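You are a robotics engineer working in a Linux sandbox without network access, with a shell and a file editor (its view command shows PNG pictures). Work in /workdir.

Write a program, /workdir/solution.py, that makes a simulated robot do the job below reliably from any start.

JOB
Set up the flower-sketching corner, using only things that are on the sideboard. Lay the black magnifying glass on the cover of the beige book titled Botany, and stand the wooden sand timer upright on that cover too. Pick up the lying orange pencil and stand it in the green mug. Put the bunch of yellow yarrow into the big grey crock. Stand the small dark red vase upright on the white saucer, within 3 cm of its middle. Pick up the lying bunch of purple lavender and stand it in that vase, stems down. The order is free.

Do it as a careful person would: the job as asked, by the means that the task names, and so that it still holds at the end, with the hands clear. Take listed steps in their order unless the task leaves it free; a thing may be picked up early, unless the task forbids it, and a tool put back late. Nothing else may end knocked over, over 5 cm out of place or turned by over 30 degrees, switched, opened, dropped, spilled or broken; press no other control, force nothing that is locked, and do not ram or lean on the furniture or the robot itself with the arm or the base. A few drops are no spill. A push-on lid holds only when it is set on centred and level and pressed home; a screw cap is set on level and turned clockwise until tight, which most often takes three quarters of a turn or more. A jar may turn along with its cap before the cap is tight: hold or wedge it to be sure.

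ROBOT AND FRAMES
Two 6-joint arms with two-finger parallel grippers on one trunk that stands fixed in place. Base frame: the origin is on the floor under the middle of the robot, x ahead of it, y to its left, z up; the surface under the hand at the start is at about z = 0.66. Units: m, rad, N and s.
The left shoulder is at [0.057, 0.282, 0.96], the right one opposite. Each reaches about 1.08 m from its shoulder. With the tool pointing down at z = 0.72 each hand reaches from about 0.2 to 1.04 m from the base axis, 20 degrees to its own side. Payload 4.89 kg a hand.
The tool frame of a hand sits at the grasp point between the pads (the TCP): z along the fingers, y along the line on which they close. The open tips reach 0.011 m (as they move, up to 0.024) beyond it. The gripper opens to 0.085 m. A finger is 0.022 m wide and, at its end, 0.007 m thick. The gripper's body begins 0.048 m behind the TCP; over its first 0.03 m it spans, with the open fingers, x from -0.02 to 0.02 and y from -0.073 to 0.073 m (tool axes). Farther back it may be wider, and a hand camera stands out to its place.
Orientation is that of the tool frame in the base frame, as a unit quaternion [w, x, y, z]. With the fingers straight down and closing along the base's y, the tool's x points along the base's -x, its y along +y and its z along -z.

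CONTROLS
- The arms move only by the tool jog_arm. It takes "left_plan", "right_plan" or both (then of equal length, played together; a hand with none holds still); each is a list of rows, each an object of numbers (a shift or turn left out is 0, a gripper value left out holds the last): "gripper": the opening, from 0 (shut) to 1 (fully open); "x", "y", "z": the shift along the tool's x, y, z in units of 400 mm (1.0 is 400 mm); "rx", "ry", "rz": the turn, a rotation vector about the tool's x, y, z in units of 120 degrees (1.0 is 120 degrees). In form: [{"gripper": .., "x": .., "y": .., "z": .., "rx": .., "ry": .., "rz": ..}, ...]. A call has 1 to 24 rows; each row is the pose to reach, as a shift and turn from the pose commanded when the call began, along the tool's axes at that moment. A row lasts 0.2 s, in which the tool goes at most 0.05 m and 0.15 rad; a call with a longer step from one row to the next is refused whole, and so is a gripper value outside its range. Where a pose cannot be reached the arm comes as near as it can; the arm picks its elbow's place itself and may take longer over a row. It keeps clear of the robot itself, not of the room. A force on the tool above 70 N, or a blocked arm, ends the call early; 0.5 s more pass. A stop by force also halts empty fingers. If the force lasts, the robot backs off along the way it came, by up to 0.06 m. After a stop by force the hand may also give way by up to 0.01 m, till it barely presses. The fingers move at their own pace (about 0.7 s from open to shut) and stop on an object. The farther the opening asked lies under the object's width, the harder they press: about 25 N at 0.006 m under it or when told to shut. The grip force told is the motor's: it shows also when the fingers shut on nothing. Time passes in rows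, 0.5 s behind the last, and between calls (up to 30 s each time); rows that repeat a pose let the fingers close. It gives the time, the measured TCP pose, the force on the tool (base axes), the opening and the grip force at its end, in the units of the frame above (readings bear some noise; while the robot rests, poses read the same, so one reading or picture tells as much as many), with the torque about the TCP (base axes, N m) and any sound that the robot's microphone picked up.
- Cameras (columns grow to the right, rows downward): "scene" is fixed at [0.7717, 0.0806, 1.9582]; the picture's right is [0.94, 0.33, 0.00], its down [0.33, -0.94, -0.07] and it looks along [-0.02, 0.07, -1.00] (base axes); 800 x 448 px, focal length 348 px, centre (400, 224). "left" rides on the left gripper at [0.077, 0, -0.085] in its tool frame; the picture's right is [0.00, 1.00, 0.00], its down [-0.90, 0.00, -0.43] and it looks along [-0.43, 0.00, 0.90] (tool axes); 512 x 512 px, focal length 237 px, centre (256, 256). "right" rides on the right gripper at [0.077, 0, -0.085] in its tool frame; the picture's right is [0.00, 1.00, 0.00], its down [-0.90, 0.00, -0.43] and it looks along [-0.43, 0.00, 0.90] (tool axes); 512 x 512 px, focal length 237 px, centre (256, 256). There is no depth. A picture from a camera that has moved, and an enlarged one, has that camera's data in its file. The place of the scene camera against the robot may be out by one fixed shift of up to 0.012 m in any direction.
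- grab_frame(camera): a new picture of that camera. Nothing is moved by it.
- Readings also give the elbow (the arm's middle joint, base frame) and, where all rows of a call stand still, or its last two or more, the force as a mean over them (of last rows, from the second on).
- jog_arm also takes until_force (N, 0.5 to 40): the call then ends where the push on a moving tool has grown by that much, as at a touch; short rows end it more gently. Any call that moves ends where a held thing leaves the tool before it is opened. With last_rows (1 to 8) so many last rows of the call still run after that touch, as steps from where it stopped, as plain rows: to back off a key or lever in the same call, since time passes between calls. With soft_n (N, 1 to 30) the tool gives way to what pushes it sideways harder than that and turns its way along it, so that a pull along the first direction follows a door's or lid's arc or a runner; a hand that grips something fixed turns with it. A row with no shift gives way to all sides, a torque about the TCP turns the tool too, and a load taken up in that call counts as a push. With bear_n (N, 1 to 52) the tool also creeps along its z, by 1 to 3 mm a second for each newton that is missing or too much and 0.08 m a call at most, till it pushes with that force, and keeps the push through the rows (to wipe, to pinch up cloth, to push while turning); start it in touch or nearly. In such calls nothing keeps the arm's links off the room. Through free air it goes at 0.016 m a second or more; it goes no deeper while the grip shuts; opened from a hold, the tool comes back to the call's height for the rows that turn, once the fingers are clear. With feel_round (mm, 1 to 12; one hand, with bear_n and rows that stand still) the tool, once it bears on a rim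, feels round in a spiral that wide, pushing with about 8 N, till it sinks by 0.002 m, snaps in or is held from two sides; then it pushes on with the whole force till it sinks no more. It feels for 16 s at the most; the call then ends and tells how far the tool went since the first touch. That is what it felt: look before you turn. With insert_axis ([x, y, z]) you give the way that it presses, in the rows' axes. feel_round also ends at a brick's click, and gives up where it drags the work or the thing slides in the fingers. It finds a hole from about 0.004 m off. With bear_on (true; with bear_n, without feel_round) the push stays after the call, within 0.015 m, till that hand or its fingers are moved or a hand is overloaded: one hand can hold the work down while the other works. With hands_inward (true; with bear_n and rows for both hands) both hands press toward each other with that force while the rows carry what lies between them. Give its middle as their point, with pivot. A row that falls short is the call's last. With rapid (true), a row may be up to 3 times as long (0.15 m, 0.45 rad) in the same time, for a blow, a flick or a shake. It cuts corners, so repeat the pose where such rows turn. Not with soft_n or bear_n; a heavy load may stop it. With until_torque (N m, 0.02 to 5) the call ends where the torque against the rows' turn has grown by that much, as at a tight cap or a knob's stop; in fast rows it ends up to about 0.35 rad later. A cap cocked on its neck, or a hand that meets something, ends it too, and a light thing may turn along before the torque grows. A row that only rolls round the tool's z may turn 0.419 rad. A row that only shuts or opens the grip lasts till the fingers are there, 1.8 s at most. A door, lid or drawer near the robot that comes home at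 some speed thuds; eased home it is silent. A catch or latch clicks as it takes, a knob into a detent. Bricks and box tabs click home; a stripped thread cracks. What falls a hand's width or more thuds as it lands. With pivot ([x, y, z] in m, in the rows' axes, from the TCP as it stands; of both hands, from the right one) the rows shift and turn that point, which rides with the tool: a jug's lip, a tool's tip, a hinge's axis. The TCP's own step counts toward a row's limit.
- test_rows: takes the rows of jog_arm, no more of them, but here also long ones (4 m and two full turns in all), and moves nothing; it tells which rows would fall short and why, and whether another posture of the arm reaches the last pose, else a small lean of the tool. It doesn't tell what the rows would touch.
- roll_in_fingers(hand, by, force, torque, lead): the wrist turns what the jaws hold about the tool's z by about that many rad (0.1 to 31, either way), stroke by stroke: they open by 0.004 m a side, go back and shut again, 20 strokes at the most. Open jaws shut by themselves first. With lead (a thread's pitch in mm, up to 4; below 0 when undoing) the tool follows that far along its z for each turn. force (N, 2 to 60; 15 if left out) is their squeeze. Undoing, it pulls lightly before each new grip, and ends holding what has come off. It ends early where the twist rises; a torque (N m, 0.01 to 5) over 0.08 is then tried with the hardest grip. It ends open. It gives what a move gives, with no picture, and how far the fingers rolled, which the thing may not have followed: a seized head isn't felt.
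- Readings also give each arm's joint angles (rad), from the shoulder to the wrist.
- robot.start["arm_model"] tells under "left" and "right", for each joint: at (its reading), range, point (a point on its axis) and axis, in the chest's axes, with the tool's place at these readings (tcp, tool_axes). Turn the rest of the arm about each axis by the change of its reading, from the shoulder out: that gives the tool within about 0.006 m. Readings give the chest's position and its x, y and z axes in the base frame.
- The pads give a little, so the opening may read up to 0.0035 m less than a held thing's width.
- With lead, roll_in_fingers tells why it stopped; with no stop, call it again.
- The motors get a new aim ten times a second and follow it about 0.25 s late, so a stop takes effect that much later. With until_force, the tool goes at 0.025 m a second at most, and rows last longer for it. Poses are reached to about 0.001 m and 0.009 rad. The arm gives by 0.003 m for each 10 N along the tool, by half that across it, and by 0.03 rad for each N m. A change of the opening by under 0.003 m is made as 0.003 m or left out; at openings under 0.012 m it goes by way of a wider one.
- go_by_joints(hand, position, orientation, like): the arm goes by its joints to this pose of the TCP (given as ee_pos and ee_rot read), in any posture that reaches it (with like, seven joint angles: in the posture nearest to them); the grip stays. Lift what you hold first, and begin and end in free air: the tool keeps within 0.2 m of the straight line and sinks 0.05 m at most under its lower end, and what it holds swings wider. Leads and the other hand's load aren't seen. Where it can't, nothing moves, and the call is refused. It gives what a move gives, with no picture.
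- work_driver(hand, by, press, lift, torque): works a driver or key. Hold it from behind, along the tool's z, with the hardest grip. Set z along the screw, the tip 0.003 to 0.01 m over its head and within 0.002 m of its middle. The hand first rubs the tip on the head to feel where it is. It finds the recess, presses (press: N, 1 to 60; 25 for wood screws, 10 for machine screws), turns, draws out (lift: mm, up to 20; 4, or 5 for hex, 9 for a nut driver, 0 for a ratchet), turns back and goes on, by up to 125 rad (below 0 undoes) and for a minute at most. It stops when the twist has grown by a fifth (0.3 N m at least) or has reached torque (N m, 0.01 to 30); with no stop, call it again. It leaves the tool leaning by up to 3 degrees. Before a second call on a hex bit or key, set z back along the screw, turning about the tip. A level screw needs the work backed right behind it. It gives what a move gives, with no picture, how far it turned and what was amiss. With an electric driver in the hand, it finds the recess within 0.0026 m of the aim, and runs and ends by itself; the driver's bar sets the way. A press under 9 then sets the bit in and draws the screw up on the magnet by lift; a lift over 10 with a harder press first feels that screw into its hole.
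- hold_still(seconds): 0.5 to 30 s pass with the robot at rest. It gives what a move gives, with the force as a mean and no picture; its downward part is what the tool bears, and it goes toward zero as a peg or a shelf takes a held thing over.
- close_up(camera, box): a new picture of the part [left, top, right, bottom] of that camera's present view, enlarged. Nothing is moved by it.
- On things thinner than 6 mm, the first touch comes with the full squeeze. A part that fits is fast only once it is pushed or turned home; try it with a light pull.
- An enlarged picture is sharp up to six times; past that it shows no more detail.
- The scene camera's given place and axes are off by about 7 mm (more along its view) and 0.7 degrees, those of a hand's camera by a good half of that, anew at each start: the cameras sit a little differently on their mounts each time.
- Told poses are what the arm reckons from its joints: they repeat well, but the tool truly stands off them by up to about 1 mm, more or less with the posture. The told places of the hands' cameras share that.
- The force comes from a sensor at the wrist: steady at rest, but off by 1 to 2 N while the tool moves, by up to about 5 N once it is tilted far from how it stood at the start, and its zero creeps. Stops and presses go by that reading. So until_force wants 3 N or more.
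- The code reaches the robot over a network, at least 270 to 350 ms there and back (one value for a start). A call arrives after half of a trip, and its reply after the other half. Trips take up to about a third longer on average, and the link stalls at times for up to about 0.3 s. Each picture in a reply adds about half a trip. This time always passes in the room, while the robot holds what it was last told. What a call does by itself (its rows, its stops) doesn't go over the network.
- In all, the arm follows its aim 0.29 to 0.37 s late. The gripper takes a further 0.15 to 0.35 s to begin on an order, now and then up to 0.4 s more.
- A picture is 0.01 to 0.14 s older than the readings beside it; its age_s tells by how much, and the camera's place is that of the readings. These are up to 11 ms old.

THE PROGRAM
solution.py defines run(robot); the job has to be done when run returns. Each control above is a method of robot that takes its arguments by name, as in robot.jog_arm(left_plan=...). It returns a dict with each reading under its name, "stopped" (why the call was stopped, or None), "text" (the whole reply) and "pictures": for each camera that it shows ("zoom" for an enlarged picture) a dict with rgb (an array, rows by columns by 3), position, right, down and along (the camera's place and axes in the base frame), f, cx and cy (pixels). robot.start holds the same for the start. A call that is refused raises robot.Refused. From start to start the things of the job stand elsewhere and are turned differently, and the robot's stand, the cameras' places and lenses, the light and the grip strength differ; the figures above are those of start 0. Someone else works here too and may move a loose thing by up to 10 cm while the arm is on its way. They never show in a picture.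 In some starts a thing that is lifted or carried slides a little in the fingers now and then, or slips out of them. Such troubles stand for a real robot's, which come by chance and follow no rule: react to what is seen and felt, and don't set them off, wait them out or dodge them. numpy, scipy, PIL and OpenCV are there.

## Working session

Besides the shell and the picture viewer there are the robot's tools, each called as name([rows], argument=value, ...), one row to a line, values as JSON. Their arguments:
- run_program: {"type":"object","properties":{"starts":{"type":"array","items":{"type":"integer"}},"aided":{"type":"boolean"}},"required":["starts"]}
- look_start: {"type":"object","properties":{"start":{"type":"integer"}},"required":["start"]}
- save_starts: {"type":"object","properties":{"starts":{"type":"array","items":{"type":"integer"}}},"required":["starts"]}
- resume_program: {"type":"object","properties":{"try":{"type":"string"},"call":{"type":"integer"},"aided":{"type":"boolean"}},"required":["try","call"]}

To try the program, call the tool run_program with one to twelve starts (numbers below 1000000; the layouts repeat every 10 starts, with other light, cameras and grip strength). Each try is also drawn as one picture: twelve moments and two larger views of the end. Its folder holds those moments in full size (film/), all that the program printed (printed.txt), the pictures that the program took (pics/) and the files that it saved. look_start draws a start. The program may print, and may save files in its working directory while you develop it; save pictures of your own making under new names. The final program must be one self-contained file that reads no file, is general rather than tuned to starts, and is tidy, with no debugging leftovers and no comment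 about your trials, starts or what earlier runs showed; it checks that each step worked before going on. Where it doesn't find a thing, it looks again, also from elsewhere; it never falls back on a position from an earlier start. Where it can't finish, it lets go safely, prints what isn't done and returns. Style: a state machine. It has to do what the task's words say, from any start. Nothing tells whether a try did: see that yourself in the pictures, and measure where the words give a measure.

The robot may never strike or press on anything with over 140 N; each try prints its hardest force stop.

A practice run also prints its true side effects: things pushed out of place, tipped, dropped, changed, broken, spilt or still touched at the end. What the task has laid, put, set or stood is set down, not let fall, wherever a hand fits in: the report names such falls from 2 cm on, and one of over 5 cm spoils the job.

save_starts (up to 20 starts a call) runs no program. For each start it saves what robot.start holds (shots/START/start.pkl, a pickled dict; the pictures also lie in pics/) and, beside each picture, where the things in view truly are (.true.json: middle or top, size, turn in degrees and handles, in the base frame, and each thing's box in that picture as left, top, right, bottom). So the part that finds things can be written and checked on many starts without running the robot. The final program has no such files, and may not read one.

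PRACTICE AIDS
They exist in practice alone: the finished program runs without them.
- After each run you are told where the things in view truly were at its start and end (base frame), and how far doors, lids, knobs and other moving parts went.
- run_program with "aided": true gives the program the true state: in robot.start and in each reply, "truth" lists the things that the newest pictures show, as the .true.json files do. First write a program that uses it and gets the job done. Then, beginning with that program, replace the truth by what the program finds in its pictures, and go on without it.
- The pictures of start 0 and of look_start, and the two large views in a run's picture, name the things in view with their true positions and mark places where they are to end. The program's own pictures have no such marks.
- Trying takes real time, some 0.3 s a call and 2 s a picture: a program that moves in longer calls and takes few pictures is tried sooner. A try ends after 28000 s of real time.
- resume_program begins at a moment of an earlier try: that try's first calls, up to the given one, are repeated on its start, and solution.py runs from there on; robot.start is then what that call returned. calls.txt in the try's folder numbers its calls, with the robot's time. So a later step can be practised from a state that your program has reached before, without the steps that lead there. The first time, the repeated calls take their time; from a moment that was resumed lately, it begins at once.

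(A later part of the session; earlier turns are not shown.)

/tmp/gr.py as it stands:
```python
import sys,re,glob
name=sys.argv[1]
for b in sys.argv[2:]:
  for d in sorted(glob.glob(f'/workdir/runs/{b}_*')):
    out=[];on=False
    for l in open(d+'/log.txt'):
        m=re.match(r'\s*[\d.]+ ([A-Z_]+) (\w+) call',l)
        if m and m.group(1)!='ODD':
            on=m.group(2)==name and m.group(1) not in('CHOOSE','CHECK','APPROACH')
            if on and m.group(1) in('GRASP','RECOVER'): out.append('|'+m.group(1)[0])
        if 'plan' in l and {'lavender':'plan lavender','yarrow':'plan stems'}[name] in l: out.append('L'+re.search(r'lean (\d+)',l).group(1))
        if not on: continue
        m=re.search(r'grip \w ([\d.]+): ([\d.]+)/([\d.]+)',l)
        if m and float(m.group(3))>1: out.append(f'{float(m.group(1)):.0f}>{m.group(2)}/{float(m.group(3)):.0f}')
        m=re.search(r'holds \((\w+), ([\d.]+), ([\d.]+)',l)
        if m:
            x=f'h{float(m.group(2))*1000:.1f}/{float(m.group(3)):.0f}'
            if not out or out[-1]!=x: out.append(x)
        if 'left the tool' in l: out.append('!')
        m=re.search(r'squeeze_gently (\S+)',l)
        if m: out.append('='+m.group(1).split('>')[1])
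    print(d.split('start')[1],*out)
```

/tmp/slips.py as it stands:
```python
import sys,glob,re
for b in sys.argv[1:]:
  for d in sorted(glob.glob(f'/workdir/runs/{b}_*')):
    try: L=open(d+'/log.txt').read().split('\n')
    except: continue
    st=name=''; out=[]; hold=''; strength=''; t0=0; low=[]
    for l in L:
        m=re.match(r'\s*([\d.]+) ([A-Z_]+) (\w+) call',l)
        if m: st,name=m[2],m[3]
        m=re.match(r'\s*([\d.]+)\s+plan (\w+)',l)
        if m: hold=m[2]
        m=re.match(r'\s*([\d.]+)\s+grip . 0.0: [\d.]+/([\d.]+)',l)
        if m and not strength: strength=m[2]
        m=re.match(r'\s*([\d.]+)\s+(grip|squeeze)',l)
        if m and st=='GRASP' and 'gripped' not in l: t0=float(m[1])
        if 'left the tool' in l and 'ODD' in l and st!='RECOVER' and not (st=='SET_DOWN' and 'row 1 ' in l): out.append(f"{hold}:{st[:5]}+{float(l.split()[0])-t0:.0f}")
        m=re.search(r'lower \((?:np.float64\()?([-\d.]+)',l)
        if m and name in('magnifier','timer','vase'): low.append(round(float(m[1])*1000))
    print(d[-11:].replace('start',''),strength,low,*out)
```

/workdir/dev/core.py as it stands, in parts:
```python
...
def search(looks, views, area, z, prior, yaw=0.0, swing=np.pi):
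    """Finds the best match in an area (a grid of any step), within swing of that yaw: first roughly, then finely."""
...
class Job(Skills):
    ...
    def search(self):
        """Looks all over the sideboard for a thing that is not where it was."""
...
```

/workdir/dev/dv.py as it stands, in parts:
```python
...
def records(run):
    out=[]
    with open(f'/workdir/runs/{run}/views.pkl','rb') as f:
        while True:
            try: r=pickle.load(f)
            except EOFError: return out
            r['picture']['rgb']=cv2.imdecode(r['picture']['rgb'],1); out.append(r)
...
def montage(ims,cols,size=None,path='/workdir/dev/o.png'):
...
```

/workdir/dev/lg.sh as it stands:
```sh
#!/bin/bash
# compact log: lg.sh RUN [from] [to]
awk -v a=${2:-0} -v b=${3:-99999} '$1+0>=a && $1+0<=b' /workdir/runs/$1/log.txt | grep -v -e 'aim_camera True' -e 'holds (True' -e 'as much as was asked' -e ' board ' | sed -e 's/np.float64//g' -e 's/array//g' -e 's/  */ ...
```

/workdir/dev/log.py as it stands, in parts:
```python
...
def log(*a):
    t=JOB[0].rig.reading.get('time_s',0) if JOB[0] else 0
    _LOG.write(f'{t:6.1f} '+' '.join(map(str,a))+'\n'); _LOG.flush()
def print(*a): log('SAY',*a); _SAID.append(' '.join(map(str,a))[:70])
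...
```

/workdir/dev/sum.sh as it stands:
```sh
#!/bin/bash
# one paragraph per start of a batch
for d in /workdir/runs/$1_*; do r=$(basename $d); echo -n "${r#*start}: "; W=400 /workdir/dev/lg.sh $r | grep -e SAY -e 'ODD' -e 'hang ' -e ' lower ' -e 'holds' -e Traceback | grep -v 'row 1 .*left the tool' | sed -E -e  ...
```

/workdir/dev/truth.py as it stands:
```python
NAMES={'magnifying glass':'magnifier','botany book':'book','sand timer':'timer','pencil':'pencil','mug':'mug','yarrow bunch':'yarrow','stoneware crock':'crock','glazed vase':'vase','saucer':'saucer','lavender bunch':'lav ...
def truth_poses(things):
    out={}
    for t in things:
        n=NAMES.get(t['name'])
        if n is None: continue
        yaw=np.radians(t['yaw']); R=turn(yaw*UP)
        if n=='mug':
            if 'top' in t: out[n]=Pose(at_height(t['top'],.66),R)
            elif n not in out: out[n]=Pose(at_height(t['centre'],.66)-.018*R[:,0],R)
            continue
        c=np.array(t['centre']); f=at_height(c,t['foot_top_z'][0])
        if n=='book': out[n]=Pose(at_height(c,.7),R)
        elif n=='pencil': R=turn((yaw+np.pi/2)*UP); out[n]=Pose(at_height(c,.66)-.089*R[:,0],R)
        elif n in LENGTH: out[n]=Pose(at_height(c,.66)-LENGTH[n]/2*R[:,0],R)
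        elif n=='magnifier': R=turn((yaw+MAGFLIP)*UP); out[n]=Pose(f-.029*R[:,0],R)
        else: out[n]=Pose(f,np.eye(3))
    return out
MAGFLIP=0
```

run_program(starts=[50,54,60,61,62,63,65,66,67,68,69,52], aided=true)

```text
start 50: the program ran to its end; ended at 464 s after 226 calls; force stops 0; side effects: cut lavender broken; picture: runs/075_start50/film.png
truly, at the start (base frame, m): magnifying glass middle [0.772, 0.004, 0.664], turned 54.0 degrees; botany book middle [0.773, -0.237, 0.696], turned -36.0 degrees; sand timer middle [0.727, 0.198, 0.7], turned 89.0 degrees; pencil middle [0.276, 0.162, 0.664], turned 45.0 degrees; yarrow bunch middle [0.435, 0.211, 0.678], turned -49.0 degrees; stoneware crock middle [0.969, -0.066, 0.779], turned 126.0 degrees; glazed vase middle [0.616, 0.067, 0.715], turned 80.0 degrees; saucer middle [0.489, -0.094, 0.669], turned -133.0 degrees; lavender bunch middle [0.525, 0.402, 0.671], turned 161.0 degrees
truly, at the end (base frame, m): magnifying glass middle [0.794, -0.209, 0.704], turned -30.0 degrees; botany book middle [0.773, -0.237, 0.696], turned -36.0 degrees; sand timer middle [0.759, -0.268, 0.74], turned 60.0 degrees; pencil middle [0.361, 0.588, 0.739], turned 165.0 degrees; mug top [0.371, 0.572, 0.667], turned -111.0 degrees; yarrow bunch middle [0.988, -0.081, 0.761], turned 57.0 degrees; stoneware crock middle [0.969, -0.066, 0.779], turned 126.0 degrees; glazed vase middle [0.487, -0.094, 0.72], turned 66.0 degrees; saucer middle [0.489, -0.094, 0.669], turned -133.0 degrees; lavender bunch middle [0.486, -0.089, 0.778], turned -136.0 degrees; red vase top [0.487, -0.094, 0.67], turned 66.0 degrees
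truly, parts that move: right sideboard door turns from 0 (shut) to 100 (open) degrees: 0 at the start, 0 to 0 on the way, 0 at the end; middle sideboard door turns from 0 (shut) to 100 (open) degrees: 0 at the start, 0 to 0 on the way, 0 at the end

start 54: the program ran to its end; ended at 550 s after 275 calls; force stops 0; side effects: none; picture: runs/075_start54/film.png
truly, at the start (base frame, m): magnifying glass middle [0.525, -0.178, 0.664], turned 170.0 degrees; botany book middle [0.738, -0.272, 0.696], turned -36.0 degrees; sand timer middle [0.791, 0.07, 0.7], turned 2.0 degrees; pencil middle [0.241, 0.127, 0.664], turned 45.0 degrees; mug top [0.476, 0.414, 0.667], turned -138.0 degrees; yarrow bunch middle [0.4, 0.176, 0.678], turned -49.0 degrees; stoneware crock middle [0.867, -0.077, 0.779], turned -45.0 degrees; glazed vase middle [0.636, 0.108, 0.715], turned 106.0 degrees; saucer middle [0.541, 0.005, 0.669], turned -64.0 degrees; lavender bunch middle [0.518, 0.228, 0.671], turned -52.0 degrees
truly, at the end (base frame, m): magnifying glass middle [0.718, -0.301, 0.704], turned 150.0 degrees; botany book middle [0.738, -0.272, 0.696], turned -36.0 degrees; sand timer middle [0.759, -0.245, 0.74], turned -13.0 degrees; pencil middle [0.488, 0.426, 0.74], turned 149.0 degrees; mug top [0.476, 0.414, 0.667], turned -138.0 degrees; yarrow bunch middle [0.873, -0.076, 0.759], turned -178.0 degrees; stoneware crock middle [0.867, -0.077, 0.779], turned -45.0 degrees; glazed vase middle [0.541, 0.006, 0.72], turned 106.0 degrees; saucer middle [0.541, 0.005, 0.669], turned -64.0 degrees; lavender bunch middle [0.54, 0.001, 0.781], turned -7.0 degrees; red vase top [0.541, 0.006, 0.67], turned 106.0 degrees
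truly, parts that move: right sideboard door turns from 0 (shut) to 100 (open) degrees: 0 at the start, 0 to 0 on the way, 0 at the end; middle sideboard door turns from 0 (shut) to 100 (open) degrees: 0 at the start, 0 to 0 on the way, 0 at the end
grasp: the pencil has been moved | check: the pencil is not where it should be

start 60: the program ran to its end; ended at 511 s after 254 calls; force stops 0; side effects: none; picture: runs/075_start60/film.png
truly, at the start (base frame, m): magnifying glass middle [0.772, 0.004, 0.664], turned 54.0 degrees; botany book middle [0.773, -0.237, 0.696], turned -36.0 degrees; sand timer middle [0.727, 0.198, 0.7], turned 89.0 degrees; pencil middle [0.276, 0.162, 0.664], turned 45.0 degrees; mug top [0.371, 0.572, 0.667], turned -111.0 degrees; yarrow bunch middle [0.435, 0.211, 0.678], turned -49.0 degrees; stoneware crock middle [0.969, -0.066, 0.779], turned 126.0 degrees; glazed vase middle [0.616, 0.067, 0.715], turned 80.0 degrees; saucer middle [0.489, -0.094, 0.669], turned -133.0 degrees; lavender bunch middle [0.525, 0.402, 0.671], turned 161.0 degrees
truly, at the end (base frame, m): magnifying glass middle [0.793, -0.21, 0.704], turned -30.0 degrees; botany book middle [0.773, -0.237, 0.696], turned -36.0 degrees; sand timer middle [0.755, -0.266, 0.74], turned 59.0 degrees; pencil middle [0.361, 0.587, 0.739], turned -123.0 degrees; mug top [0.371, 0.572, 0.667], turned -111.0 degrees; yarrow bunch middle [0.986, -0.067, 0.756], turned -94.0 degrees; stoneware crock middle [0.969, -0.066, 0.779], turned 126.0 degrees; glazed vase middle [0.486, -0.093, 0.72], turned 68.0 degrees; saucer middle [0.489, -0.094, 0.669], turned -133.0 degrees; lavender bunch middle [0.485, -0.088, 0.78], turned -68.0 degrees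; red vase top [0.486, -0.093, 0.67], turned 68.0 degrees
truly, parts that move: middle sideboard door turns from 0 (shut) to 100 (open) degrees: 0 at the start, 0 to 0 on the way, 0 at the end
grasp: stopped in row 4 (right hand): the held thing left the tool; th

start 61: the program ran to its end; ended at 446 s after 224 calls; force stops 0; side effects: none; picture: runs/075_start61/film.png
truly, at the start (base frame, m): magnifying glass middle [0.595, -0.245, 0.664], turned 53.0 degrees; botany book middle [0.773, -0.308, 0.696], turned -36.0 degrees; sand timer middle [0.749, 0.071, 0.7], turned 141.0 degrees; pencil middle [0.276, 0.091, 0.664], turned 45.0 degrees; mug top [0.484, 0.394, 0.667], turned -175.0 degrees; yarrow bunch middle [0.435, 0.14, 0.678], turned -49.0 degrees; stoneware crock middle [0.902, -0.113, 0.779], turned -45.0 degrees; glazed vase middle [0.791, 0.004, 0.715], turned -107.0 degrees; saucer middle [0.504, -0.127, 0.669], turned 92.0 degrees; lavender bunch middle [0.6, 0.255, 0.671], turned 138.0 degrees; red vase top [0.791, 0.004, 0.665], turned -107.0 degrees
truly, at the end (base frame, m): magnifying glass middle [0.755, -0.337, 0.704], turned -30.0 degrees; botany book middle [0.773, -0.308, 0.696], turned -36.0 degrees; sand timer middle [0.794, -0.281, 0.74], turned 129.0 degrees; pencil middle [0.497, 0.411, 0.742], turned 25.0 degrees; mug top [0.484, 0.394, 0.667], turned -175.0 degrees; yarrow bunch middle [0.906, -0.103, 0.747], turned 35.0 degrees; stoneware crock middle [0.902, -0.113, 0.779], turned -45.0 degrees; glazed vase middle [0.504, -0.126, 0.72], turned -108.0 degrees; saucer middle [0.504, -0.127, 0.669], turned 92.0 degrees; lavender bunch middle [0.501, -0.123, 0.782], turned -126.0 degrees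; red vase top [0.504, -0.126, 0.67], turned -108.0 degrees
truly, parts that move: right sideboard door turns from 0 (shut) to 100 (open) degrees: 0 at the start, 0 to 0 on the way, 0 at the end; middle sideboard door turns from 0 (shut) to 100 (open) degrees: 0 at the start, 0 to 0 on the way, 0 at the end

start 62: the program ran to its end; ended at 478 s after 239 calls; force stops 0; side effects: cut lavender broken; picture: runs/075_start62/film.png
truly, at the start (base frame, m): magnifying glass middle [0.609, -0.114, 0.664], turned 29.0 degrees; botany book middle [0.809, -0.272, 0.696], turned -36.0 degrees; sand timer middle [0.742, 0.152, 0.7], turned -59.0 degrees; pencil middle [0.312, 0.127, 0.664], turned 45.0 degrees; mug top [0.604, 0.357, 0.667], turned 152.0 degrees; yarrow bunch middle [0.47, 0.176, 0.678], turned -49.0 degrees; stoneware crock middle [0.989, -0.078, 0.779], turned 47.0 degrees; glazed vase middle [0.7, 0.021, 0.715], turned 92.0 degrees; saucer middle [0.545, -0.01, 0.669], turned -45.0 degrees; lavender bunch middle [0.582, 0.224, 0.671], turned -45.0 degrees; mug middle [0.588, 0.365, 0.707], turned 152.0 degrees
truly, at the end (base frame, m): magnifying glass middle [0.789, -0.299, 0.704], turned -30.0 degrees; botany book middle [0.809, -0.272, 0.696], turned -36.0 degrees; sand timer middle [0.835, -0.245, 0.74], turned -89.0 degrees; pencil middle [0.623, 0.361, 0.739], turned -130.0 degrees; yarrow bunch middle [0.987, -0.07, 0.746], turned 133.0 degrees; stoneware crock middle [0.989, -0.078, 0.779], turned 47.0 degrees; glazed vase middle [0.546, -0.009, 0.72], turned 77.0 degrees; saucer middle [0.545, -0.01, 0.669], turned -45.0 degrees; lavender bunch middle [0.543, -0.005, 0.778], turned -133.0 degrees; red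 vase top [0.546, -0.009, 0.67], turned 77.0 degrees
truly, parts that move: middle sideboard door turns from 0 (shut) to 100 (open) degrees: 0 at the start, 0 to 0 on the way, 0 at the end
check: the pencil is not where it should be

start 63: the program ran to its end; ended at 438 s after 217 calls; force stops 0; side effects: none; picture: runs/075_start63/film.png
truly, at the start (base frame, m): magnifying glass middle [0.676, -0.169, 0.664], turned -132.0 degrees; botany book middle [0.809, -0.343, 0.696], turned -36.0 degrees; sand timer middle [0.652, -0.033, 0.7], turned -114.0 degrees; pencil middle [0.312, 0.056, 0.664], turned 45.0 degrees; mug top [0.452, 0.363, 0.667], turned 151.0 degrees; yarrow bunch middle [0.471, 0.105, 0.678], turned -49.0 degrees; stoneware crock middle [0.938, -0.148, 0.779], turned -45.0 degrees; glazed vase middle [0.779, 0.105, 0.715], turned 58.0 degrees; saucer middle [0.503, -0.156, 0.669], turned -63.0 degrees; lavender bunch middle [0.624, 0.198, 0.671], turned 127.0 degrees; red vase top [0.779, 0.105, 0.665], turned 58.0 degrees
truly, at the end (base frame, m): magnifying glass middle [0.788, -0.372, 0.704], turned 150.0 degrees; botany book middle [0.809, -0.343, 0.696], turned -36.0 degrees; sand timer middle [0.831, -0.315, 0.74], turned -144.0 degrees; pencil middle [0.439, 0.38, 0.742], turned -25.0 degrees; mug top [0.452, 0.363, 0.667], turned 151.0 degrees; yarrow bunch middle [0.943, -0.165, 0.762], turned 32.0 degrees; stoneware crock middle [0.938, -0.148, 0.779], turned -45.0 degrees; glazed vase middle [0.5, -0.157, 0.72], turned 43.0 degrees; saucer middle [0.503, -0.156, 0.669], turned -63.0 degrees; lavender bunch middle [0.501, -0.163, 0.777], turned 134.0 degrees; red vase top [0.5, -0.157, 0.67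], turned 43.0 degrees
truly, parts that move: right sideboard door turns from 0 (shut) to 100 (open) degrees: 0 at the start, 0 to 0 on the way, 0 at the end; middle sideboard door turns from 0 (shut) to 100 (open) degrees: 0 at the start, 0 to 0 on the way, 0 at the end

start 65: the program ran to its end; ended at 607 s after 270 calls; force stops 0; side effects: none; picture: runs/075_start65/film.png
truly, at the start (base frame, m): magnifying glass middle [0.42, -0.177, 0.664], turned -146.0 degrees; botany book middle [0.479, -0.415, 0.696], turned -81.0 degrees; sand timer middle [0.699, -0.134, 0.7], turned -176.0 degrees; pencil middle [0.41, 0.219, 0.664], turned 0.0 degrees; yarrow bunch middle [0.557, 0.142, 0.678], turned -94.0 degrees; stoneware crock middle [0.708, -0.368, 0.779], turned -90.0 degrees; glazed vase middle [0.597, -0.21, 0.715], turned 13.0 degrees; saucer middle [0.575, -0.063, 0.669], turned 164.0 degrees; lavender bunch middle [0.764, 0.052, 0.671], turned 115.0 degrees; red vase top [0.597, -0.21, 0.665], turned 13.0 degrees
truly, at the end (base frame, m): magnifying glass middle [0.513, -0.408, 0.704], turned 105.0 degrees; botany book middle [0.479, -0.415, 0.696], turned -81.0 degrees; sand timer middle [0.445, -0.421, 0.74], turned 155.0 degrees; pencil middle [0.783, 0.426, 0.739], turned 124.0 degrees; mug top [0.768, 0.438, 0.667], turned 170.0 degrees; yarrow bunch middle [0.712, -0.384, 0.887], turned -104.0 degrees; stoneware crock middle [0.708, -0.368, 0.779], turned -90.0 degrees; glazed vase middle [0.575, -0.065, 0.72], turned 28.0 degrees; saucer middle [0.575, -0.063, 0.669], turned 164.0 degrees; lavender bunch middle [0.572, -0.06, 0.78], turned -40.0 degrees; red vase top [0.575, -0.065, 0.67], turned 28.0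 degrees
truly, parts that move: right sideboard door turns from 0 (shut) to 100 (open) degrees: 0 at the start, 0 to 0 on the way, 0 at the end; middle sideboard door turns from 0 (shut) to 100 (open) degrees: 0 at the start, 0 to 0 on the way, 0 at the end
check: the yarrow is not where it should be | the yarrow cannot be found | grasp: the pencil has been moved | Not done: the yarrow is in the crock

start 66: the program ran to its end; ended at 501 s after 249 calls; force stops 0; side effects: none; picture: runs/075_start66/film.png
truly, at the start (base frame, m): magnifying glass middle [0.467, -0.169, 0.664], turned 126.0 degrees; botany book middle [0.738, -0.272, 0.696], turned -36.0 degrees; sand timer middle [0.68, 0.204, 0.7], turned 46.0 degrees; pencil middle [0.241, 0.127, 0.664], turned 45.0 degrees; mug top [0.36, 0.435, 0.667], turned 14.0 degrees; yarrow bunch middle [0.4, 0.176, 0.678], turned -49.0 degrees; stoneware crock middle [0.867, -0.077, 0.779], turned -45.0 degrees; glazed vase middle [0.733, 0.033, 0.715], turned -32.0 degrees; saucer middle [0.525, -0.052, 0.669], turned -142.0 degrees; lavender bunch middle [0.535, 0.198, 0.671], turned 139.0 degrees
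truly, at the end (base frame, m): magnifying glass middle [0.72, -0.301, 0.704], turned 135.0 degrees; botany book middle [0.738, -0.272, 0.696], turned -36.0 degrees; sand timer middle [0.763, -0.246, 0.74], turned 24.0 degrees; pencil middle [0.353, 0.452, 0.739], turned 166.0 degrees; mug top [0.36, 0.435, 0.667], turned 14.0 degrees; yarrow bunch middle [0.876, -0.072, 0.747], turned 77.0 degrees; stoneware crock middle [0.867, -0.077, 0.779], turned -45.0 degrees; glazed vase middle [0.526, -0.05, 0.72], turned -32.0 degrees; saucer middle [0.525, -0.052, 0.669], turned -141.0 degrees; lavender bunch middle [0.528, -0.056, 0.777], turned 127.0 degrees; red vase top [0.526, -0.05, 0.67], turned -32.0 degrees
truly, parts that move: right sideboard door turns from 0 (shut) to 100 (open) degrees: 0 at the start, 0 to 0 on the way, 0 at the end; middle sideboard door turns from 0 (shut) to 100 (open) degrees: 0 at the start, 0 to 0 on the way, 0 at the end
set_down: the thing has left the fingers

start 67: the program ran to its end; ended at 434 s after 222 calls; force stops 0; side effects: none; picture: runs/075_start67/film.png
truly, at the start (base frame, m): magnifying glass middle [0.691, -0.131, 0.664], turned 42.0 degrees; botany book middle [0.809, -0.343, 0.696], turned -36.0 degrees; sand timer middle [0.569, -0.001, 0.7], turned 66.0 degrees; pencil middle [0.312, 0.056, 0.664], turned 45.0 degrees; mug top [0.429, 0.415, 0.667], turned -77.0 degrees; yarrow bunch middle [0.471, 0.105, 0.678], turned -49.0 degrees; stoneware crock middle [0.938, -0.148, 0.779], turned -45.0 degrees; glazed vase middle [0.747, 0.082, 0.715], turned -53.0 degrees; saucer middle [0.45, -0.109, 0.669], turned -65.0 degrees; lavender bunch middle [0.609, 0.2, 0.671], turned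 125.0 degrees; red vase top [0.747, 0.082, 0.665], turned -53.0 degrees
truly, at the end (base frame, m): magnifying glass middle [0.787, -0.37, 0.704], turned -30.0 degrees; botany book middle [0.809, -0.343, 0.696], turned -36.0 degrees; sand timer middle [0.829, -0.316, 0.74], turned 36.0 degrees; pencil middle [0.423, 0.433, 0.739], turned 145.0 degrees; mug top [0.429, 0.415, 0.667], turned -77.0 degrees; yarrow bunch middle [0.95, -0.197, 0.823], turned -166.0 degrees; stoneware crock middle [0.938, -0.148, 0.779], turned -45.0 degrees; glazed vase middle [0.451, -0.109, 0.72], turned -53.0 degrees; saucer middle [0.45, -0.109, 0.669], turned -65.0 degrees; lavender bunch middle [0.455, -0.114, 0.783], turned 37.0 degrees; red vase top [0.451, -0.109, 0.67], turned -53.0 degrees
truly, parts that move: middle sideboard door turns from 0 (shut) to 100 (open) degrees: 0 at the start, 0 to 0 on the way, 0 at the end

start 68: the program ran to its end; ended at 585 s after 291 calls; force stops 0; side effects: none; picture: runs/075_start68/film.png
truly, at the start (base frame, m): magnifying glass middle [0.691, -0.126, 0.664], turned 154.0 degrees; botany book middle [0.809, -0.272, 0.696], turned -36.0 degrees; sand timer middle [0.879, 0.053, 0.7], turned 141.0 degrees; pencil middle [0.312, 0.127, 0.664], turned 45.0 degrees; yarrow bunch middle [0.471, 0.176, 0.678], turned -49.0 degrees; stoneware crock middle [0.938, -0.077, 0.779], turned -45.0 degrees; glazed vase middle [0.788, 0.003, 0.715], turned 177.0 degrees; saucer middle [0.561, -0.022, 0.669], turned 129.0 degrees; lavender bunch middle [0.702, 0.225, 0.671], turned -25.0 degrees
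truly, at the end (base frame, m): magnifying glass middle [0.788, -0.301, 0.704], turned 150.0 degrees; botany book middle [0.809, -0.273, 0.696], turned -36.0 degrees; sand timer middle [0.832, -0.246, 0.74], turned 101.0 degrees; pencil middle [0.409, 0.42, 0.733], turned -28.0 degrees; mug top [0.443, 0.47, 0.667], turned 152.0 degrees; yarrow bunch middle [0.934, -0.076, 0.756], turned -49.0 degrees; stoneware crock middle [0.938, -0.077, 0.779], turned -45.0 degrees; glazed vase middle [0.561, -0.022, 0.72], turned 178.0 degrees; saucer middle [0.561, -0.022, 0.669], turned 129.0 degrees; lavender bunch middle [0.562, -0.029, 0.782], turned 39.0 degrees; red vase top [0.561, -0.022, 0.67], turned 178.0 degrees
truly, parts that move: right sideboard door turns from 0 (shut) to 100 (open) degrees: 0 at the start, 0 to 0 on the way, 0 at the end; middle sideboard door turns from 0 (shut) to 100 (open) degrees: 0 at the start, 0 to 0 on the way, 0 at the end
carry: stopped in row 8 (right hand): the held thing left the tool; th | grasp: the fingers did not close on the thing as expected

start 69: the program ran to its end; ended at 437 s after 225 calls; force stops 0; side effects: none; picture: runs/075_start69/film.png
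truly, at the start (base frame, m): magnifying glass middle [0.431, -0.107, 0.664], turned 144.0 degrees; botany book middle [0.773, -0.308, 0.696], turned -36.0 degrees; sand timer middle [0.704, 0.071, 0.7], turned 149.0 degrees; pencil middle [0.276, 0.091, 0.664], turned 45.0 degrees; mug top [0.39, 0.442, 0.667], turned 39.0 degrees; yarrow bunch middle [0.435, 0.14, 0.678], turned -49.0 degrees; stoneware crock middle [0.902, -0.113, 0.779], turned -45.0 degrees; glazed vase middle [0.775, -0.01, 0.715], turned -84.0 degrees; saucer middle [0.552, -0.066, 0.669], turned -48.0 degrees; lavender bunch middle [0.616, 0.25, 0.671], turned -76.0 degrees; red vase top [0.775, -0.01, 0.665], turned -84.0 degrees
truly, at the end (base frame, m): magnifying glass middle [0.754, -0.337, 0.704], turned 135.0 degrees; botany book middle [0.773, -0.308, 0.696], turned -36.0 degrees; sand timer middle [0.796, -0.281, 0.74], turned 120.0 degrees; pencil middle [0.399, 0.461, 0.742], turned 49.0 degrees; mug top [0.39, 0.442, 0.667], turned 39.0 degrees; yarrow bunch middle [0.899, -0.127, 0.761], turned 7.0 degrees; stoneware crock middle [0.902, -0.113, 0.779], turned -45.0 degrees; glazed vase middle [0.547, -0.064, 0.72], turned -92.0 degrees; saucer middle [0.552, -0.066, 0.669], turned -48.0 degrees; lavender bunch middle [0.542, -0.07, 0.78], turned 152.0 degrees; red vase top [0.547, -0.064, 0.67], turned -92.0 degrees
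truly, parts that move: middle sideboard door turns from 0 (shut) to 100 (open) degrees: 0 at the start, 0 to 0 on the way, 0 at the end; right sideboard door turns from 0 (shut) to 100 (open) degrees: 0 at the start, 0 to 0 on the way, 0 at the end

start 52: the program ran to its end; ended at 464 s after 220 calls; force stops 0; side effects: none; picture: runs/075_start52/film.png
truly, at the start (base frame, m): magnifying glass middle [0.609, -0.114, 0.664], turned 29.0 degrees; botany book middle [0.809, -0.272, 0.696], turned -36.0 degrees; sand timer middle [0.742, 0.152, 0.7], turned -59.0 degrees; pencil middle [0.312, 0.127, 0.664], turned 45.0 degrees; mug top [0.604, 0.356, 0.667], turned 152.0 degrees; yarrow bunch middle [0.471, 0.176, 0.678], turned -49.0 degrees; stoneware crock middle [0.989, -0.078, 0.779], turned 47.0 degrees; glazed vase middle [0.7, 0.021, 0.715], turned 92.0 degrees; saucer middle [0.545, -0.01, 0.669], turned -45.0 degrees; lavender bunch middle [0.582, 0.224, 0.671], turned -45.0 degrees; red vase top [0.7, 0.021, 0.665], turned 92.0 degrees
truly, at the end (base frame, m): magnifying glass middle [0.79, -0.301, 0.704], turned -30.0 degrees; botany book middle [0.809, -0.272, 0.696], turned -36.0 degrees; sand timer middle [0.833, -0.244, 0.74], turned -91.0 degrees; pencil middle [0.623, 0.359, 0.74], turned 174.0 degrees; mug top [0.604, 0.356, 0.667], turned 152.0 degrees; yarrow bunch middle [0.987, -0.08, 0.756], turned 1.0 degrees; stoneware crock middle [0.989, -0.078, 0.779], turned 47.0 degrees; glazed vase middle [0.544, -0.01, 0.72], turned 77.0 degrees; saucer middle [0.545, -0.01, 0.669], turned -45.0 degrees; lavender bunch middle [0.541, -0.007, 0.781], turned -143.0 degrees; red vase top [0.544, -0.01, 0.67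], turned 77.0 degrees
truly, parts that move: middle sideboard door turns from 0 (shut) to 100 (open) degrees: 0 at the start, 0 to 0 on the way, 0 at the end
```

```bash
cd /workdir; sed -i "s/'yarrow':'plan stems'/'yarrow':'plan yarrow'/" /tmp/gr.py; python3 /tmp/gr.py lavender 075 | cut -c1-300; python3 /tmp/gr.py yarrow 075 | cut -c1-200; python3 /tmp/slips.py 075; grep -h released runs/075_*/log.txt | cut -c1-120
```

```text
50 L10 |G 50>48.6/2 48>48.3/2 ! 43>44.2/7 =44.2/6.7 h44.2/6 h43.5/5
52 L10 |G 46>48.1/3 45>47.3/5 48>47.3/5 44>46.8/8 =46.8/7.6 h46.8/8 h46.8/7
54 L20 |G 47>48.1/2 45>46.8/6 =46.8/6.2 h46.8/7 h46.8/6
60 L10 |G 46>47.6/4 44>47.3/6 =47.3/6.3 h47.3/6 h46.8/5 h46.5/5
61 L10 |G 47>47.5/3 45>47.3/6 44>46.7/8 =46.7/8.1 h46.7/8 h46.4/7
62 L10 |G 46>47.7/5 43>44.4/7 =44.4/7.6 h44.4/6 h44.0/6
63 L20 |G 46>47.5/3 44>46.7/6 47>46.7/6 44>46.4/9 =46.4/8.5 h46.4/8 h45.9/6
65 L10 |G 46>47.5/4 44>46.8/6 47>46.8/6 43>46.8/8 =46.8/7.8 h46.3/7 h46.3/6
66 L20 |G 46>47.1/4 45>47.1/4 44>46.7/7 =46.7/6.9 h46.7/7 h45.6/4 ! h40.3/0 |R 37>38.8/3 h38.8/3 34>37.6/8 h37.6/8 h37.6/9
67 L20 |G 46>47.3/4 45>47.3/5 48>48.7/2 44>46.1/9 =46.1/9.2 h46.1/10 h46.1/9 h46.1/10 h46.1/9
68 L10 |G 43>44.4/4 42>42.7/2 40>40.9/3 38>38.8/1 36>37.4/2 ! 34>35.3/3 =35.3/1.6 |R L9 |G 40>42.3/4 39>41.6/6 42>43.0/3 38>41.3/9 =41.3/8.8 h41.3/9 h42.0/10
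69 L20 |G 46>48.0/3 49>48.0/3 44>46.7/7 =46.7/7.5 h46.7/7 h46.4/7
50 L30 |G 10>12.8/13 =12.8/11.5 h12.8/12 h12.5/11
52 L30 |G 13>13.7/2 11>13.2/7 =13.2/6.6 h13.2/7 h12.8/6
54 L30 |G 13>13.5/2 11>13.3/6 11>13.3/8 =13.3/7.1 h13.3/7
60 L30 |G 12>12.3/21 10>12.9/5 13>12.9/5 8>12.3/10 =12.3/9.9 ! ! |R h5.3/0 L30 |G 12>13.2/1 9>12.3/8 =12.3/7.8 h12.3/8 h12.0/8
61 L30 |G 10>13.2/9 =13.2/9.2 h12.7/10 h12.7/9
62 L30 |G 13>13.7/1 11>13.3/5 10>12.9/12 =12.9/11.4 h12.9/12 h12.9/11
63 L30 |G 13>13.5/1 10>12.7/10 =12.7/9.8 h12.7/10
65 L30 |G 12>13.7/2 10>13.2/6 =13.2/6.1 h13.2/8 h12.7/7 |R
66 L30 |G 13>13.7/2 10>13.3/8 =13.3/7.4 h13.3/7 h12.9/7
67 L30 |G 13>13.7/1 11>13.2/7 =12.7/6.8 h12.7/7 h12.7/6 h12.7/7
68 L30 |G 13>13.6/1 11>13.3/4 10>13.3/7 =12.9/6.6 h12.9/6
69 L30 |G 12>13.4/3 10>13.1/6 =13.1/5.7 h13.1/5 h13.1/6
075_50 45.0 [0, 0, -2] lavender:GRASP+0
075_52 34.4 [10, -1, -2]
075_54 40.9 [0, 1, -2]
075_60 27.2 [0, 0, -2] yarrow:GRASP+2
075_61 42.0 [3, 1, -3]
075_62 41.0 [0, -1, 0]
075_63 32.7 [0, 0, 0]
075_65 21.3 [2, 2, -2]
075_66 28.8 [0, 0, -2] lavender:SET_D+38
075_67 33.9 [0, -1, -1]
075_68 37.1 [0, -2, -1] magnifier:CARRY+4 lavender:GRASP+0
075_69 21.1 [0, 0, -2]
 225.3     released # 33 [-0.3 -1.8  0.2] [[0.988, -0.081, 0.761, 62]]
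 229.4     released # 33 [-0.2  0.4  1.3] [[0.987, -0.08, 0.756, 46]]
 231.2     released # 37 [2.8 0.9 0.7] [[0.873, -0.076, 0.759, 96]]
 288.1     released # 40 [-1.2 -0.5 -0.1] [[0.986, -0.067, 0.756, 55]]
 221.4     released # 37 [-0.2 -0.7 -0.1] [[0.906, -0.103, 0.747, 127]]
 217.6     released # 33 [-0.2  1.6 -2.3] [[0.987, -0.07, 0.746, 129]]
 219.8     released # 38 [-0.8 -0.7 -1.8] [[0.943, -0.165, 0.762, 78]]
 235.7     released # 33 [-1.9 -1.1  0.4] [[0.712, -0.384, 0.887, 21]]
 223.7     released # 37 [-4.3 -0.2  0.4] [[0.876, -0.072, 0.747, 127]]
 214.3     released # 38 [-1.   0.2  0.2] [[0.95, -0.197, 0.823, 87]]
 280.3     released # 42 [ 0.5  0.8 -0.3] [[0.934, -0.076, 0.756, 46]]
 224.2     released # 37 [-0.6  0.9  0. ] [[0.899, -0.127, 0.761, 85]]
```

```bash
cd /workdir; cat dev/dv.py; bash dev/sum.sh 075 | cut -c1-600
```

```text
import sys; sys.path.insert(0,'/workdir/dev')
from core import *
import pickle,time,json,glob
exec(open('/workdir/dev/truth.py').read())
np.set_printoptions(precision=4,suppress=True,linewidth=170)
def records(run):
    out=[]
    with open(f'/workdir/runs/{run}/views.pkl','rb') as f:
        while True:
            try: r=pickle.load(f)
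            except EOFError: return out
            r['picture']['rgb']=cv2.imdecode(r['picture']['rgb'],1); out.append(r)
def view_of(r,error=None):
    class R: start=r['reading']
    rig=Rig(R); rig.camera_error=r['error'] if error is None else error
    return rig.view_of(r['camera'],r['picture'])
def montage(ims,cols,size=None,path='/workdir/dev/o.png'):
    size=size or ims[0].shape[1::-1]; ims=[np.clip(i,0,255).astype('u1') for i in ims]; ims=[np.dstack([i]*3) if i.ndim==2 else i for i in ims]
    out=[]
    for i in ims:
        k=min(size[0]/i.shape[1],size[1]/i.shape[0]); i=cv2.resize(i,None,fx=k,fy=k,interpolation=cv2.INTER_AREA if k<1 else cv2.INTER_CUBIC)[:size[1],:size[0]]
        o=np.zeros((size[1],size[0],3),'u1'); o[:i.shape[0],:i.shape[1]]=i; out.append(o)
    out+=[out[0]*0]*(-len(out)%cols)
    cv2.imwrite(path,np.vstack([np.hstack(out[k:k+cols]) for k in range(0,len(out),cols)])[...,::-1])
50: L-0.0005 L-0.0001 H1[-3.1 0.1 7.3]5.6 L-0.0012 L-0.002 H2[2.4 -1.2 6.3]1.5 H1[0.1 0. -0.6]0.2 L-0.0005 H1[0.1 0.1 2. ]0.3 L0.0032 
52: L0.0101 L-0.001 H1[2.3 -0. -1.1]3.6 L0.0021  225.8 ODD 98 ['heard: thu'] L-0.0023 H2[4. 1.4 0.8]1.1 H1[-0.4 0. -0.2]0.2 L0.002 H1[0.3 -0. -0.6]0.2 L0.0034 
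54: L0.0004 L0.0011 L-0.0012  226.7 ODD 109 ['heard: thu'] L-0.0019 H2[0.3 0.7 5.1]3.3 H1[0.2 -0. -0.5]0.9 H1[-1.5 -0.1 -1.1]0.8 L-0.0025  382.4 SAY grasp: the pencil has been moved H1[1.7 -0.1 -0.9]0.2 L0.0076  474.6 SAY check: the pencil is not where it should be 
60: L0.0001 L-0.0002  197.4 ODD 89 ['row 4 (right hand): LEFT']  199.2 SAY grasp: row 4 (right hand): LEFT  204.3 holds (False, 0.0053, 0.0) H1[-0.1 -0. 2.8]1.0 L0.0017  284.8 ODD 133 ['heard: thu'] L-0.0015 H2[-1.3 -3.8 7.6]3.2 H1[0.6 -0. -0.5]1.0 L-0.0031 H1[-0.2 0.1 1.9]0.3 L0.0018 
61: L0.0026 L0.0014 L0.0003 L-0.0026 H2[1.3 -2.2 7. ]2.4 H1[1.8 -0.1 0.2]0.2 L0.0018 H1[1.4 0.1 0.1]0.2 L-0.0033 
62: L-0.0 L-0.0006 H1[-4. 0.2 8.3]6.6 L0.0015 L-0.0003 H2[5.3 1.8 4.3]1.1 H1[-1. 0.1 -1.4]0.2 L-0.0013 H1[0.3 -0. 0.9]0.2 L0.003  402.8 SAY check: the pencil is not where it should be 
63: L0.0004 L0.0 L-0.0006 L-0.0003 H2[2.5 2.8 5.6]1.2 H1[1.7 0.1 -0.3]0.7 L-0.0034 H1[-1.1 -0. -0.5]0.2 L-0.0043 
65: L0.0016 L0.0016 H1[2.7 0.1 -0.8]6.8 L-0.0007  251.2 SAY check: the yarrow is not where it should be  327.4 SAY the yarrow cannot be found L-0.0021 H2[0.8 -0.2 5. ]1.3 H1[0.9 -0.1 0.6]0.2 L0.0028  499.6 SAY grasp: the pencil has been moved H1[0. -0. 0.9]0.2 L0.0019  575.5 ODD 252 ['the left forearm leant on something, up to 5 ']  578.1 ODD 253 ['the left forearm leant on something, up to 4 ']  607.1 SAY Not done: the yarrow is in the crock 
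66: L0.0001 L0.0002 L-0.0 L-0.0017 H2[-7.6 -6. 7. ]3.7 H1[-0. -0. -0.5]0.7  344.5 ODD 170 ['row 10 (right hand): LEFT']  352.1 holds (False, 0.0403, 0.3)  352.1 SAY set_down: the thing has left the fingers H2[-7. 4.3 -1.8]2.3 H1[-0.1 -0. 0.1]0.2 L-0.0023 H1[0.6 0.1 2.9]0.2 L0.0068 
67: L0.0002 L-0.0009 L0.0001 L-0.001 H2[1.1 2.2 2.4]0.8 L0.0042 H1[0.3 0.1 3.5]0.2 L0.004 
68:  97.8 ODD 36 ['row 8 (right hand): LEFT']  100.1 SAY carry: row 8 (right hand): LEFT  100.1 holds (False, 0.0, 30.5) L0.0003 L-0.0016 L-0.0001 L-0.0012  382.0 SAY grasp: the fingers did not close on the thing as expected H2[-6.2 1.5 -0.8]0.8 H1[0.8 0.1 0.7]1.1 L0.0024 L0.0141 
69: L0.0004 L0.0002 L-0.0013 L-0.0019 H2[2.2 2.2 6.3]1.1 H1[0.1 -0. -0.5]0.8 L0.0023 L-0.0017 
```

```bash
cd /workdir; cat > /tmp/gd.py <<'E'
import sys,re,glob
name=sys.argv[1]
for b in sys.argv[2:]:
  for d in sorted(glob.glob(f'/workdir/runs/{b}*')):
    calls=[(float(l.split()[1]),l.split()[3]) for l in open(d+'/calls.txt') if l[0].isdigit()]
    out=[];on=False
    for l in open(d+'/log.txt'):
        m=re.match(r'\s*[\d.]+ ([A-Z_]+) (\w+) call',l)
        if m and m.group(1)!='ODD':
            on=m.group(2)==name and m.group(1)=='GRASP'
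            if on: out.append('|')
        if not on: continue
        m=re.match(r'\s*([\d.]+) +grip \w ([\d.]+): ([\d.]+)/([\d.]+)',l)
        if m:
            t=float(m[1]); k=min(range(len(calls)),key=lambda k:abs(calls[k][0]-t))
            out.append(f'{m[2]}>{m[3]}/{m[4]}({calls[k][0]-calls[k-1][0]:.1f})')
        if 'left the tool' in l and 'ODD' in l: out.append('!')
        m=re.search(r'squeeze_gently (\S+)',l)
        if m: out.append('='+m.group(1).split('>')[1])
    print(d.split('start')[1],*out)
E
python3 /tmp/gd.py lavender 075; python3 /tmp/gd.py yarrow 075
```

```text
50 | 49.8>48.6/1.5(2.1) 52.9>52.5/0.1(1.6) 47.9>48.3/1.9(1.3) 51.0>50.9/0.1(1.8) ! 46.1>46.7/0.0(2.3) 43.0>44.2/6.6(1.8) =44.2/6.7
52 | 49.4>50.0/0.1(2.0) 46.3>48.1/3.2(1.8) 49.4>50.4/0.0(1.8) 44.7>47.3/5.2(1.6) 47.8>47.3/4.9(1.2) 43.6>46.8/8.1(1.7) =46.8/7.6
54 | 49.7>49.9/0.0(1.7) 46.6>48.1/2.4(1.6) 49.7>50.4/0.0(1.8) 44.9>46.8/5.9(1.4) =46.8/6.2
60 | 48.9>49.6/0.6(1.9) 45.8>47.6/3.9(1.3) 48.9>50.1/0.4(1.8) 44.2>47.3/6.5(1.6) =47.3/6.3
61 | 49.7>50.5/0.1(1.9) 46.6>47.5/3.1(1.8) 49.7>50.5/0.0(1.8) 45.1>47.3/5.6(1.5) 48.2>48.9/0.8(1.9) 44.4>46.7/7.9(1.7) =46.7/8.1
62 | 49.6>49.6/0.2(1.8) 46.5>47.7/5.1(1.5) 49.6>50.0/0.1(1.7) 45.8>46.6/0.6(2.1) 42.7>44.4/7.1(1.1) =44.4/7.6
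63 | 49.3>49.1/0.7(2.1) 46.2>47.5/3.3(1.9) 49.3>50.5/0.0(1.9) 44.2>46.7/5.8(1.5) 47.3>46.7/5.9(1.2) 43.5>46.4/8.6(1.9) =46.4/8.5
65 | 48.7>49.7/0.2(2.1) 45.6>47.5/3.5(1.7) 48.7>58.3/0.1(2.1) 43.6>46.8/6.1(1.3) 46.7>46.8/6.5(1.4) 42.6>46.8/7.6(2.1) =46.8/7.8
66 | 49.2>49.0/0.8(2.0) 46.1>47.1/4.5(1.6) 49.2>49.8/0.6(1.9) 44.8>47.1/4.5(2.4) 47.9>48.6/0.9(2.0) 43.5>46.7/7.3(2.3) =46.7/6.9
67 | 49.4>49.2/0.3(1.9) 46.3>47.3/4.5(1.8) 49.4>49.7/0.7(1.7) 44.9>47.3/5.0(2.1) 48.0>48.7/1.9(1.8) 43.7>46.1/8.9(1.9) =46.1/9.2
68 | 49.5>49.7/0.2(2.0) 46.4>46.9/0.6(1.8) 43.3>44.4/4.0(1.8) 46.4>46.9/0.1(2.2) 41.9>42.7/2.3(1.6) 45.0>45.5/0.3(1.7) 40.0>40.9/3.2(1.8) 43.1>43.0/0.1(2.2) 38.5>38.8/1.1(1.4) 41.6>41.6/0.1(1.8) 36.4>37.4/1.9(1.6) 39.5>40.9/0.8(1.8) ! 34.5>35.3/3.0(2.8) =35.3/1.6 | 49.5>50.0/0.3(2.0) 46.4>46.9/0.7(1.8) 43.3>44.1/0.8(1.8) 40.2>42.3/4.5(1.8) 43.3>44.4/0.1(1.8) 39.0>41.6/5.8(1.9) 42.1>43.0/2.8(1.8) 38.4>41.3/8.6(1.5) =41.3/8.8
69 | 48.7>48.6/1.0(2.2) 51.8>51.5/0.0(1.8) 45.7>48.0/3.0(1.5) 48.8>48.0/3.2(1.2) 43.6>46.7/6.9(1.3) =46.7/7.5
50 | 16.3>16.6/0.1(2.1) 13.2>14.1/0.5(1.8) 10.1>12.8/13.0(1.6) =12.8/11.5
52 | 16.0>15.5/0.0(2.1) 12.9>13.7/2.3(1.9) 16.0>16.0/0.0(2.0) 10.7>13.2/7.0(1.4) =13.2/6.6
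54 | 16.2>16.4/0.2(2.3) 13.1>13.5/1.8(1.8) 16.2>16.1/0.1(1.8) 11.2>13.3/5.5(1.4) 14.3>15.1/0.2(1.8) 10.6>13.3/7.6(1.4) =13.3/7.1
60 | 15.5>16.0/0.2(2.0) 12.4>12.3/20.7(1.8) 15.5>16.0/0.1(1.7) 9.8>12.9/5.1(1.6) 12.9>12.9/4.6(1.1) 8.4>12.3/9.8(1.4) =12.3/9.9 ! | 15.5>15.7/0.1(2.1) 12.4>13.2/1.3(1.7) 9.3>12.3/8.3(1.5) =12.3/7.8
61 | 16.3>16.7/0.1(2.1) 13.2>14.0/0.0(1.8) 10.1>13.2/9.4(1.5) =13.2/9.2
62 | 16.2>16.6/0.0(1.9) 13.1>13.7/1.3(1.7) 16.2>15.9/0.1(1.7) 11.2>13.3/4.6(1.3) 14.3>15.2/0.0(1.9) 10.1>12.9/12.4(1.3) =12.9/11.4
63 | 15.9>15.9/0.0(2.1) 12.8>13.5/1.1(1.9) 9.7>12.7/9.6(1.6) =12.7/9.8
65 | 15.3>15.1/0.0(2.3) 12.2>13.7/1.9(1.9) 15.3>16.1/0.2(1.9) 9.6>13.2/6.4(1.7) =13.2/6.1
66 | 15.7>15.6/0.0(2.1) 12.6>13.7/1.5(1.9) 15.7>16.3/0.0(1.9) 10.4>13.3/7.5(1.6) =13.3/7.4
67 | 16.0>15.6/0.0(2.0) 12.9>13.7/1.2(1.7) 16.0>16.1/0.2(1.7) 10.7>13.2/6.6(1.7) =12.7/6.8
68 | 16.1>15.7/0.0(2.1) 13.0>13.6/1.3(1.8) 16.1>16.1/0.1(1.8) 11.0>13.3/4.5(1.6) 14.1>15.0/0.1(1.8) 10.1>13.3/6.6(1.7) =12.9/6.6
69 | 15.3>15.4/0.1(2.1) 12.2>13.4/2.7(1.8) 15.3>16.0/0.1(1.9) 10.1>13.1/6.1(1.3) =13.1/5.7
```

```bash
cd /workdir; cat > /tmp/v3.py <<'E'
exec(open('/workdir/dev/dv.py').read())
ims=[]
for s,i in((65,33),(67,38),(61,37)):
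    R=records(f'075_start{s}')
    ims+=[R[k]['picture']['rgb'] for k in(i-2,i-1,i,i+1)]
montage(ims,4,(400,400))
E
python3 /tmp/v3.py
```

```text
(no output)
```

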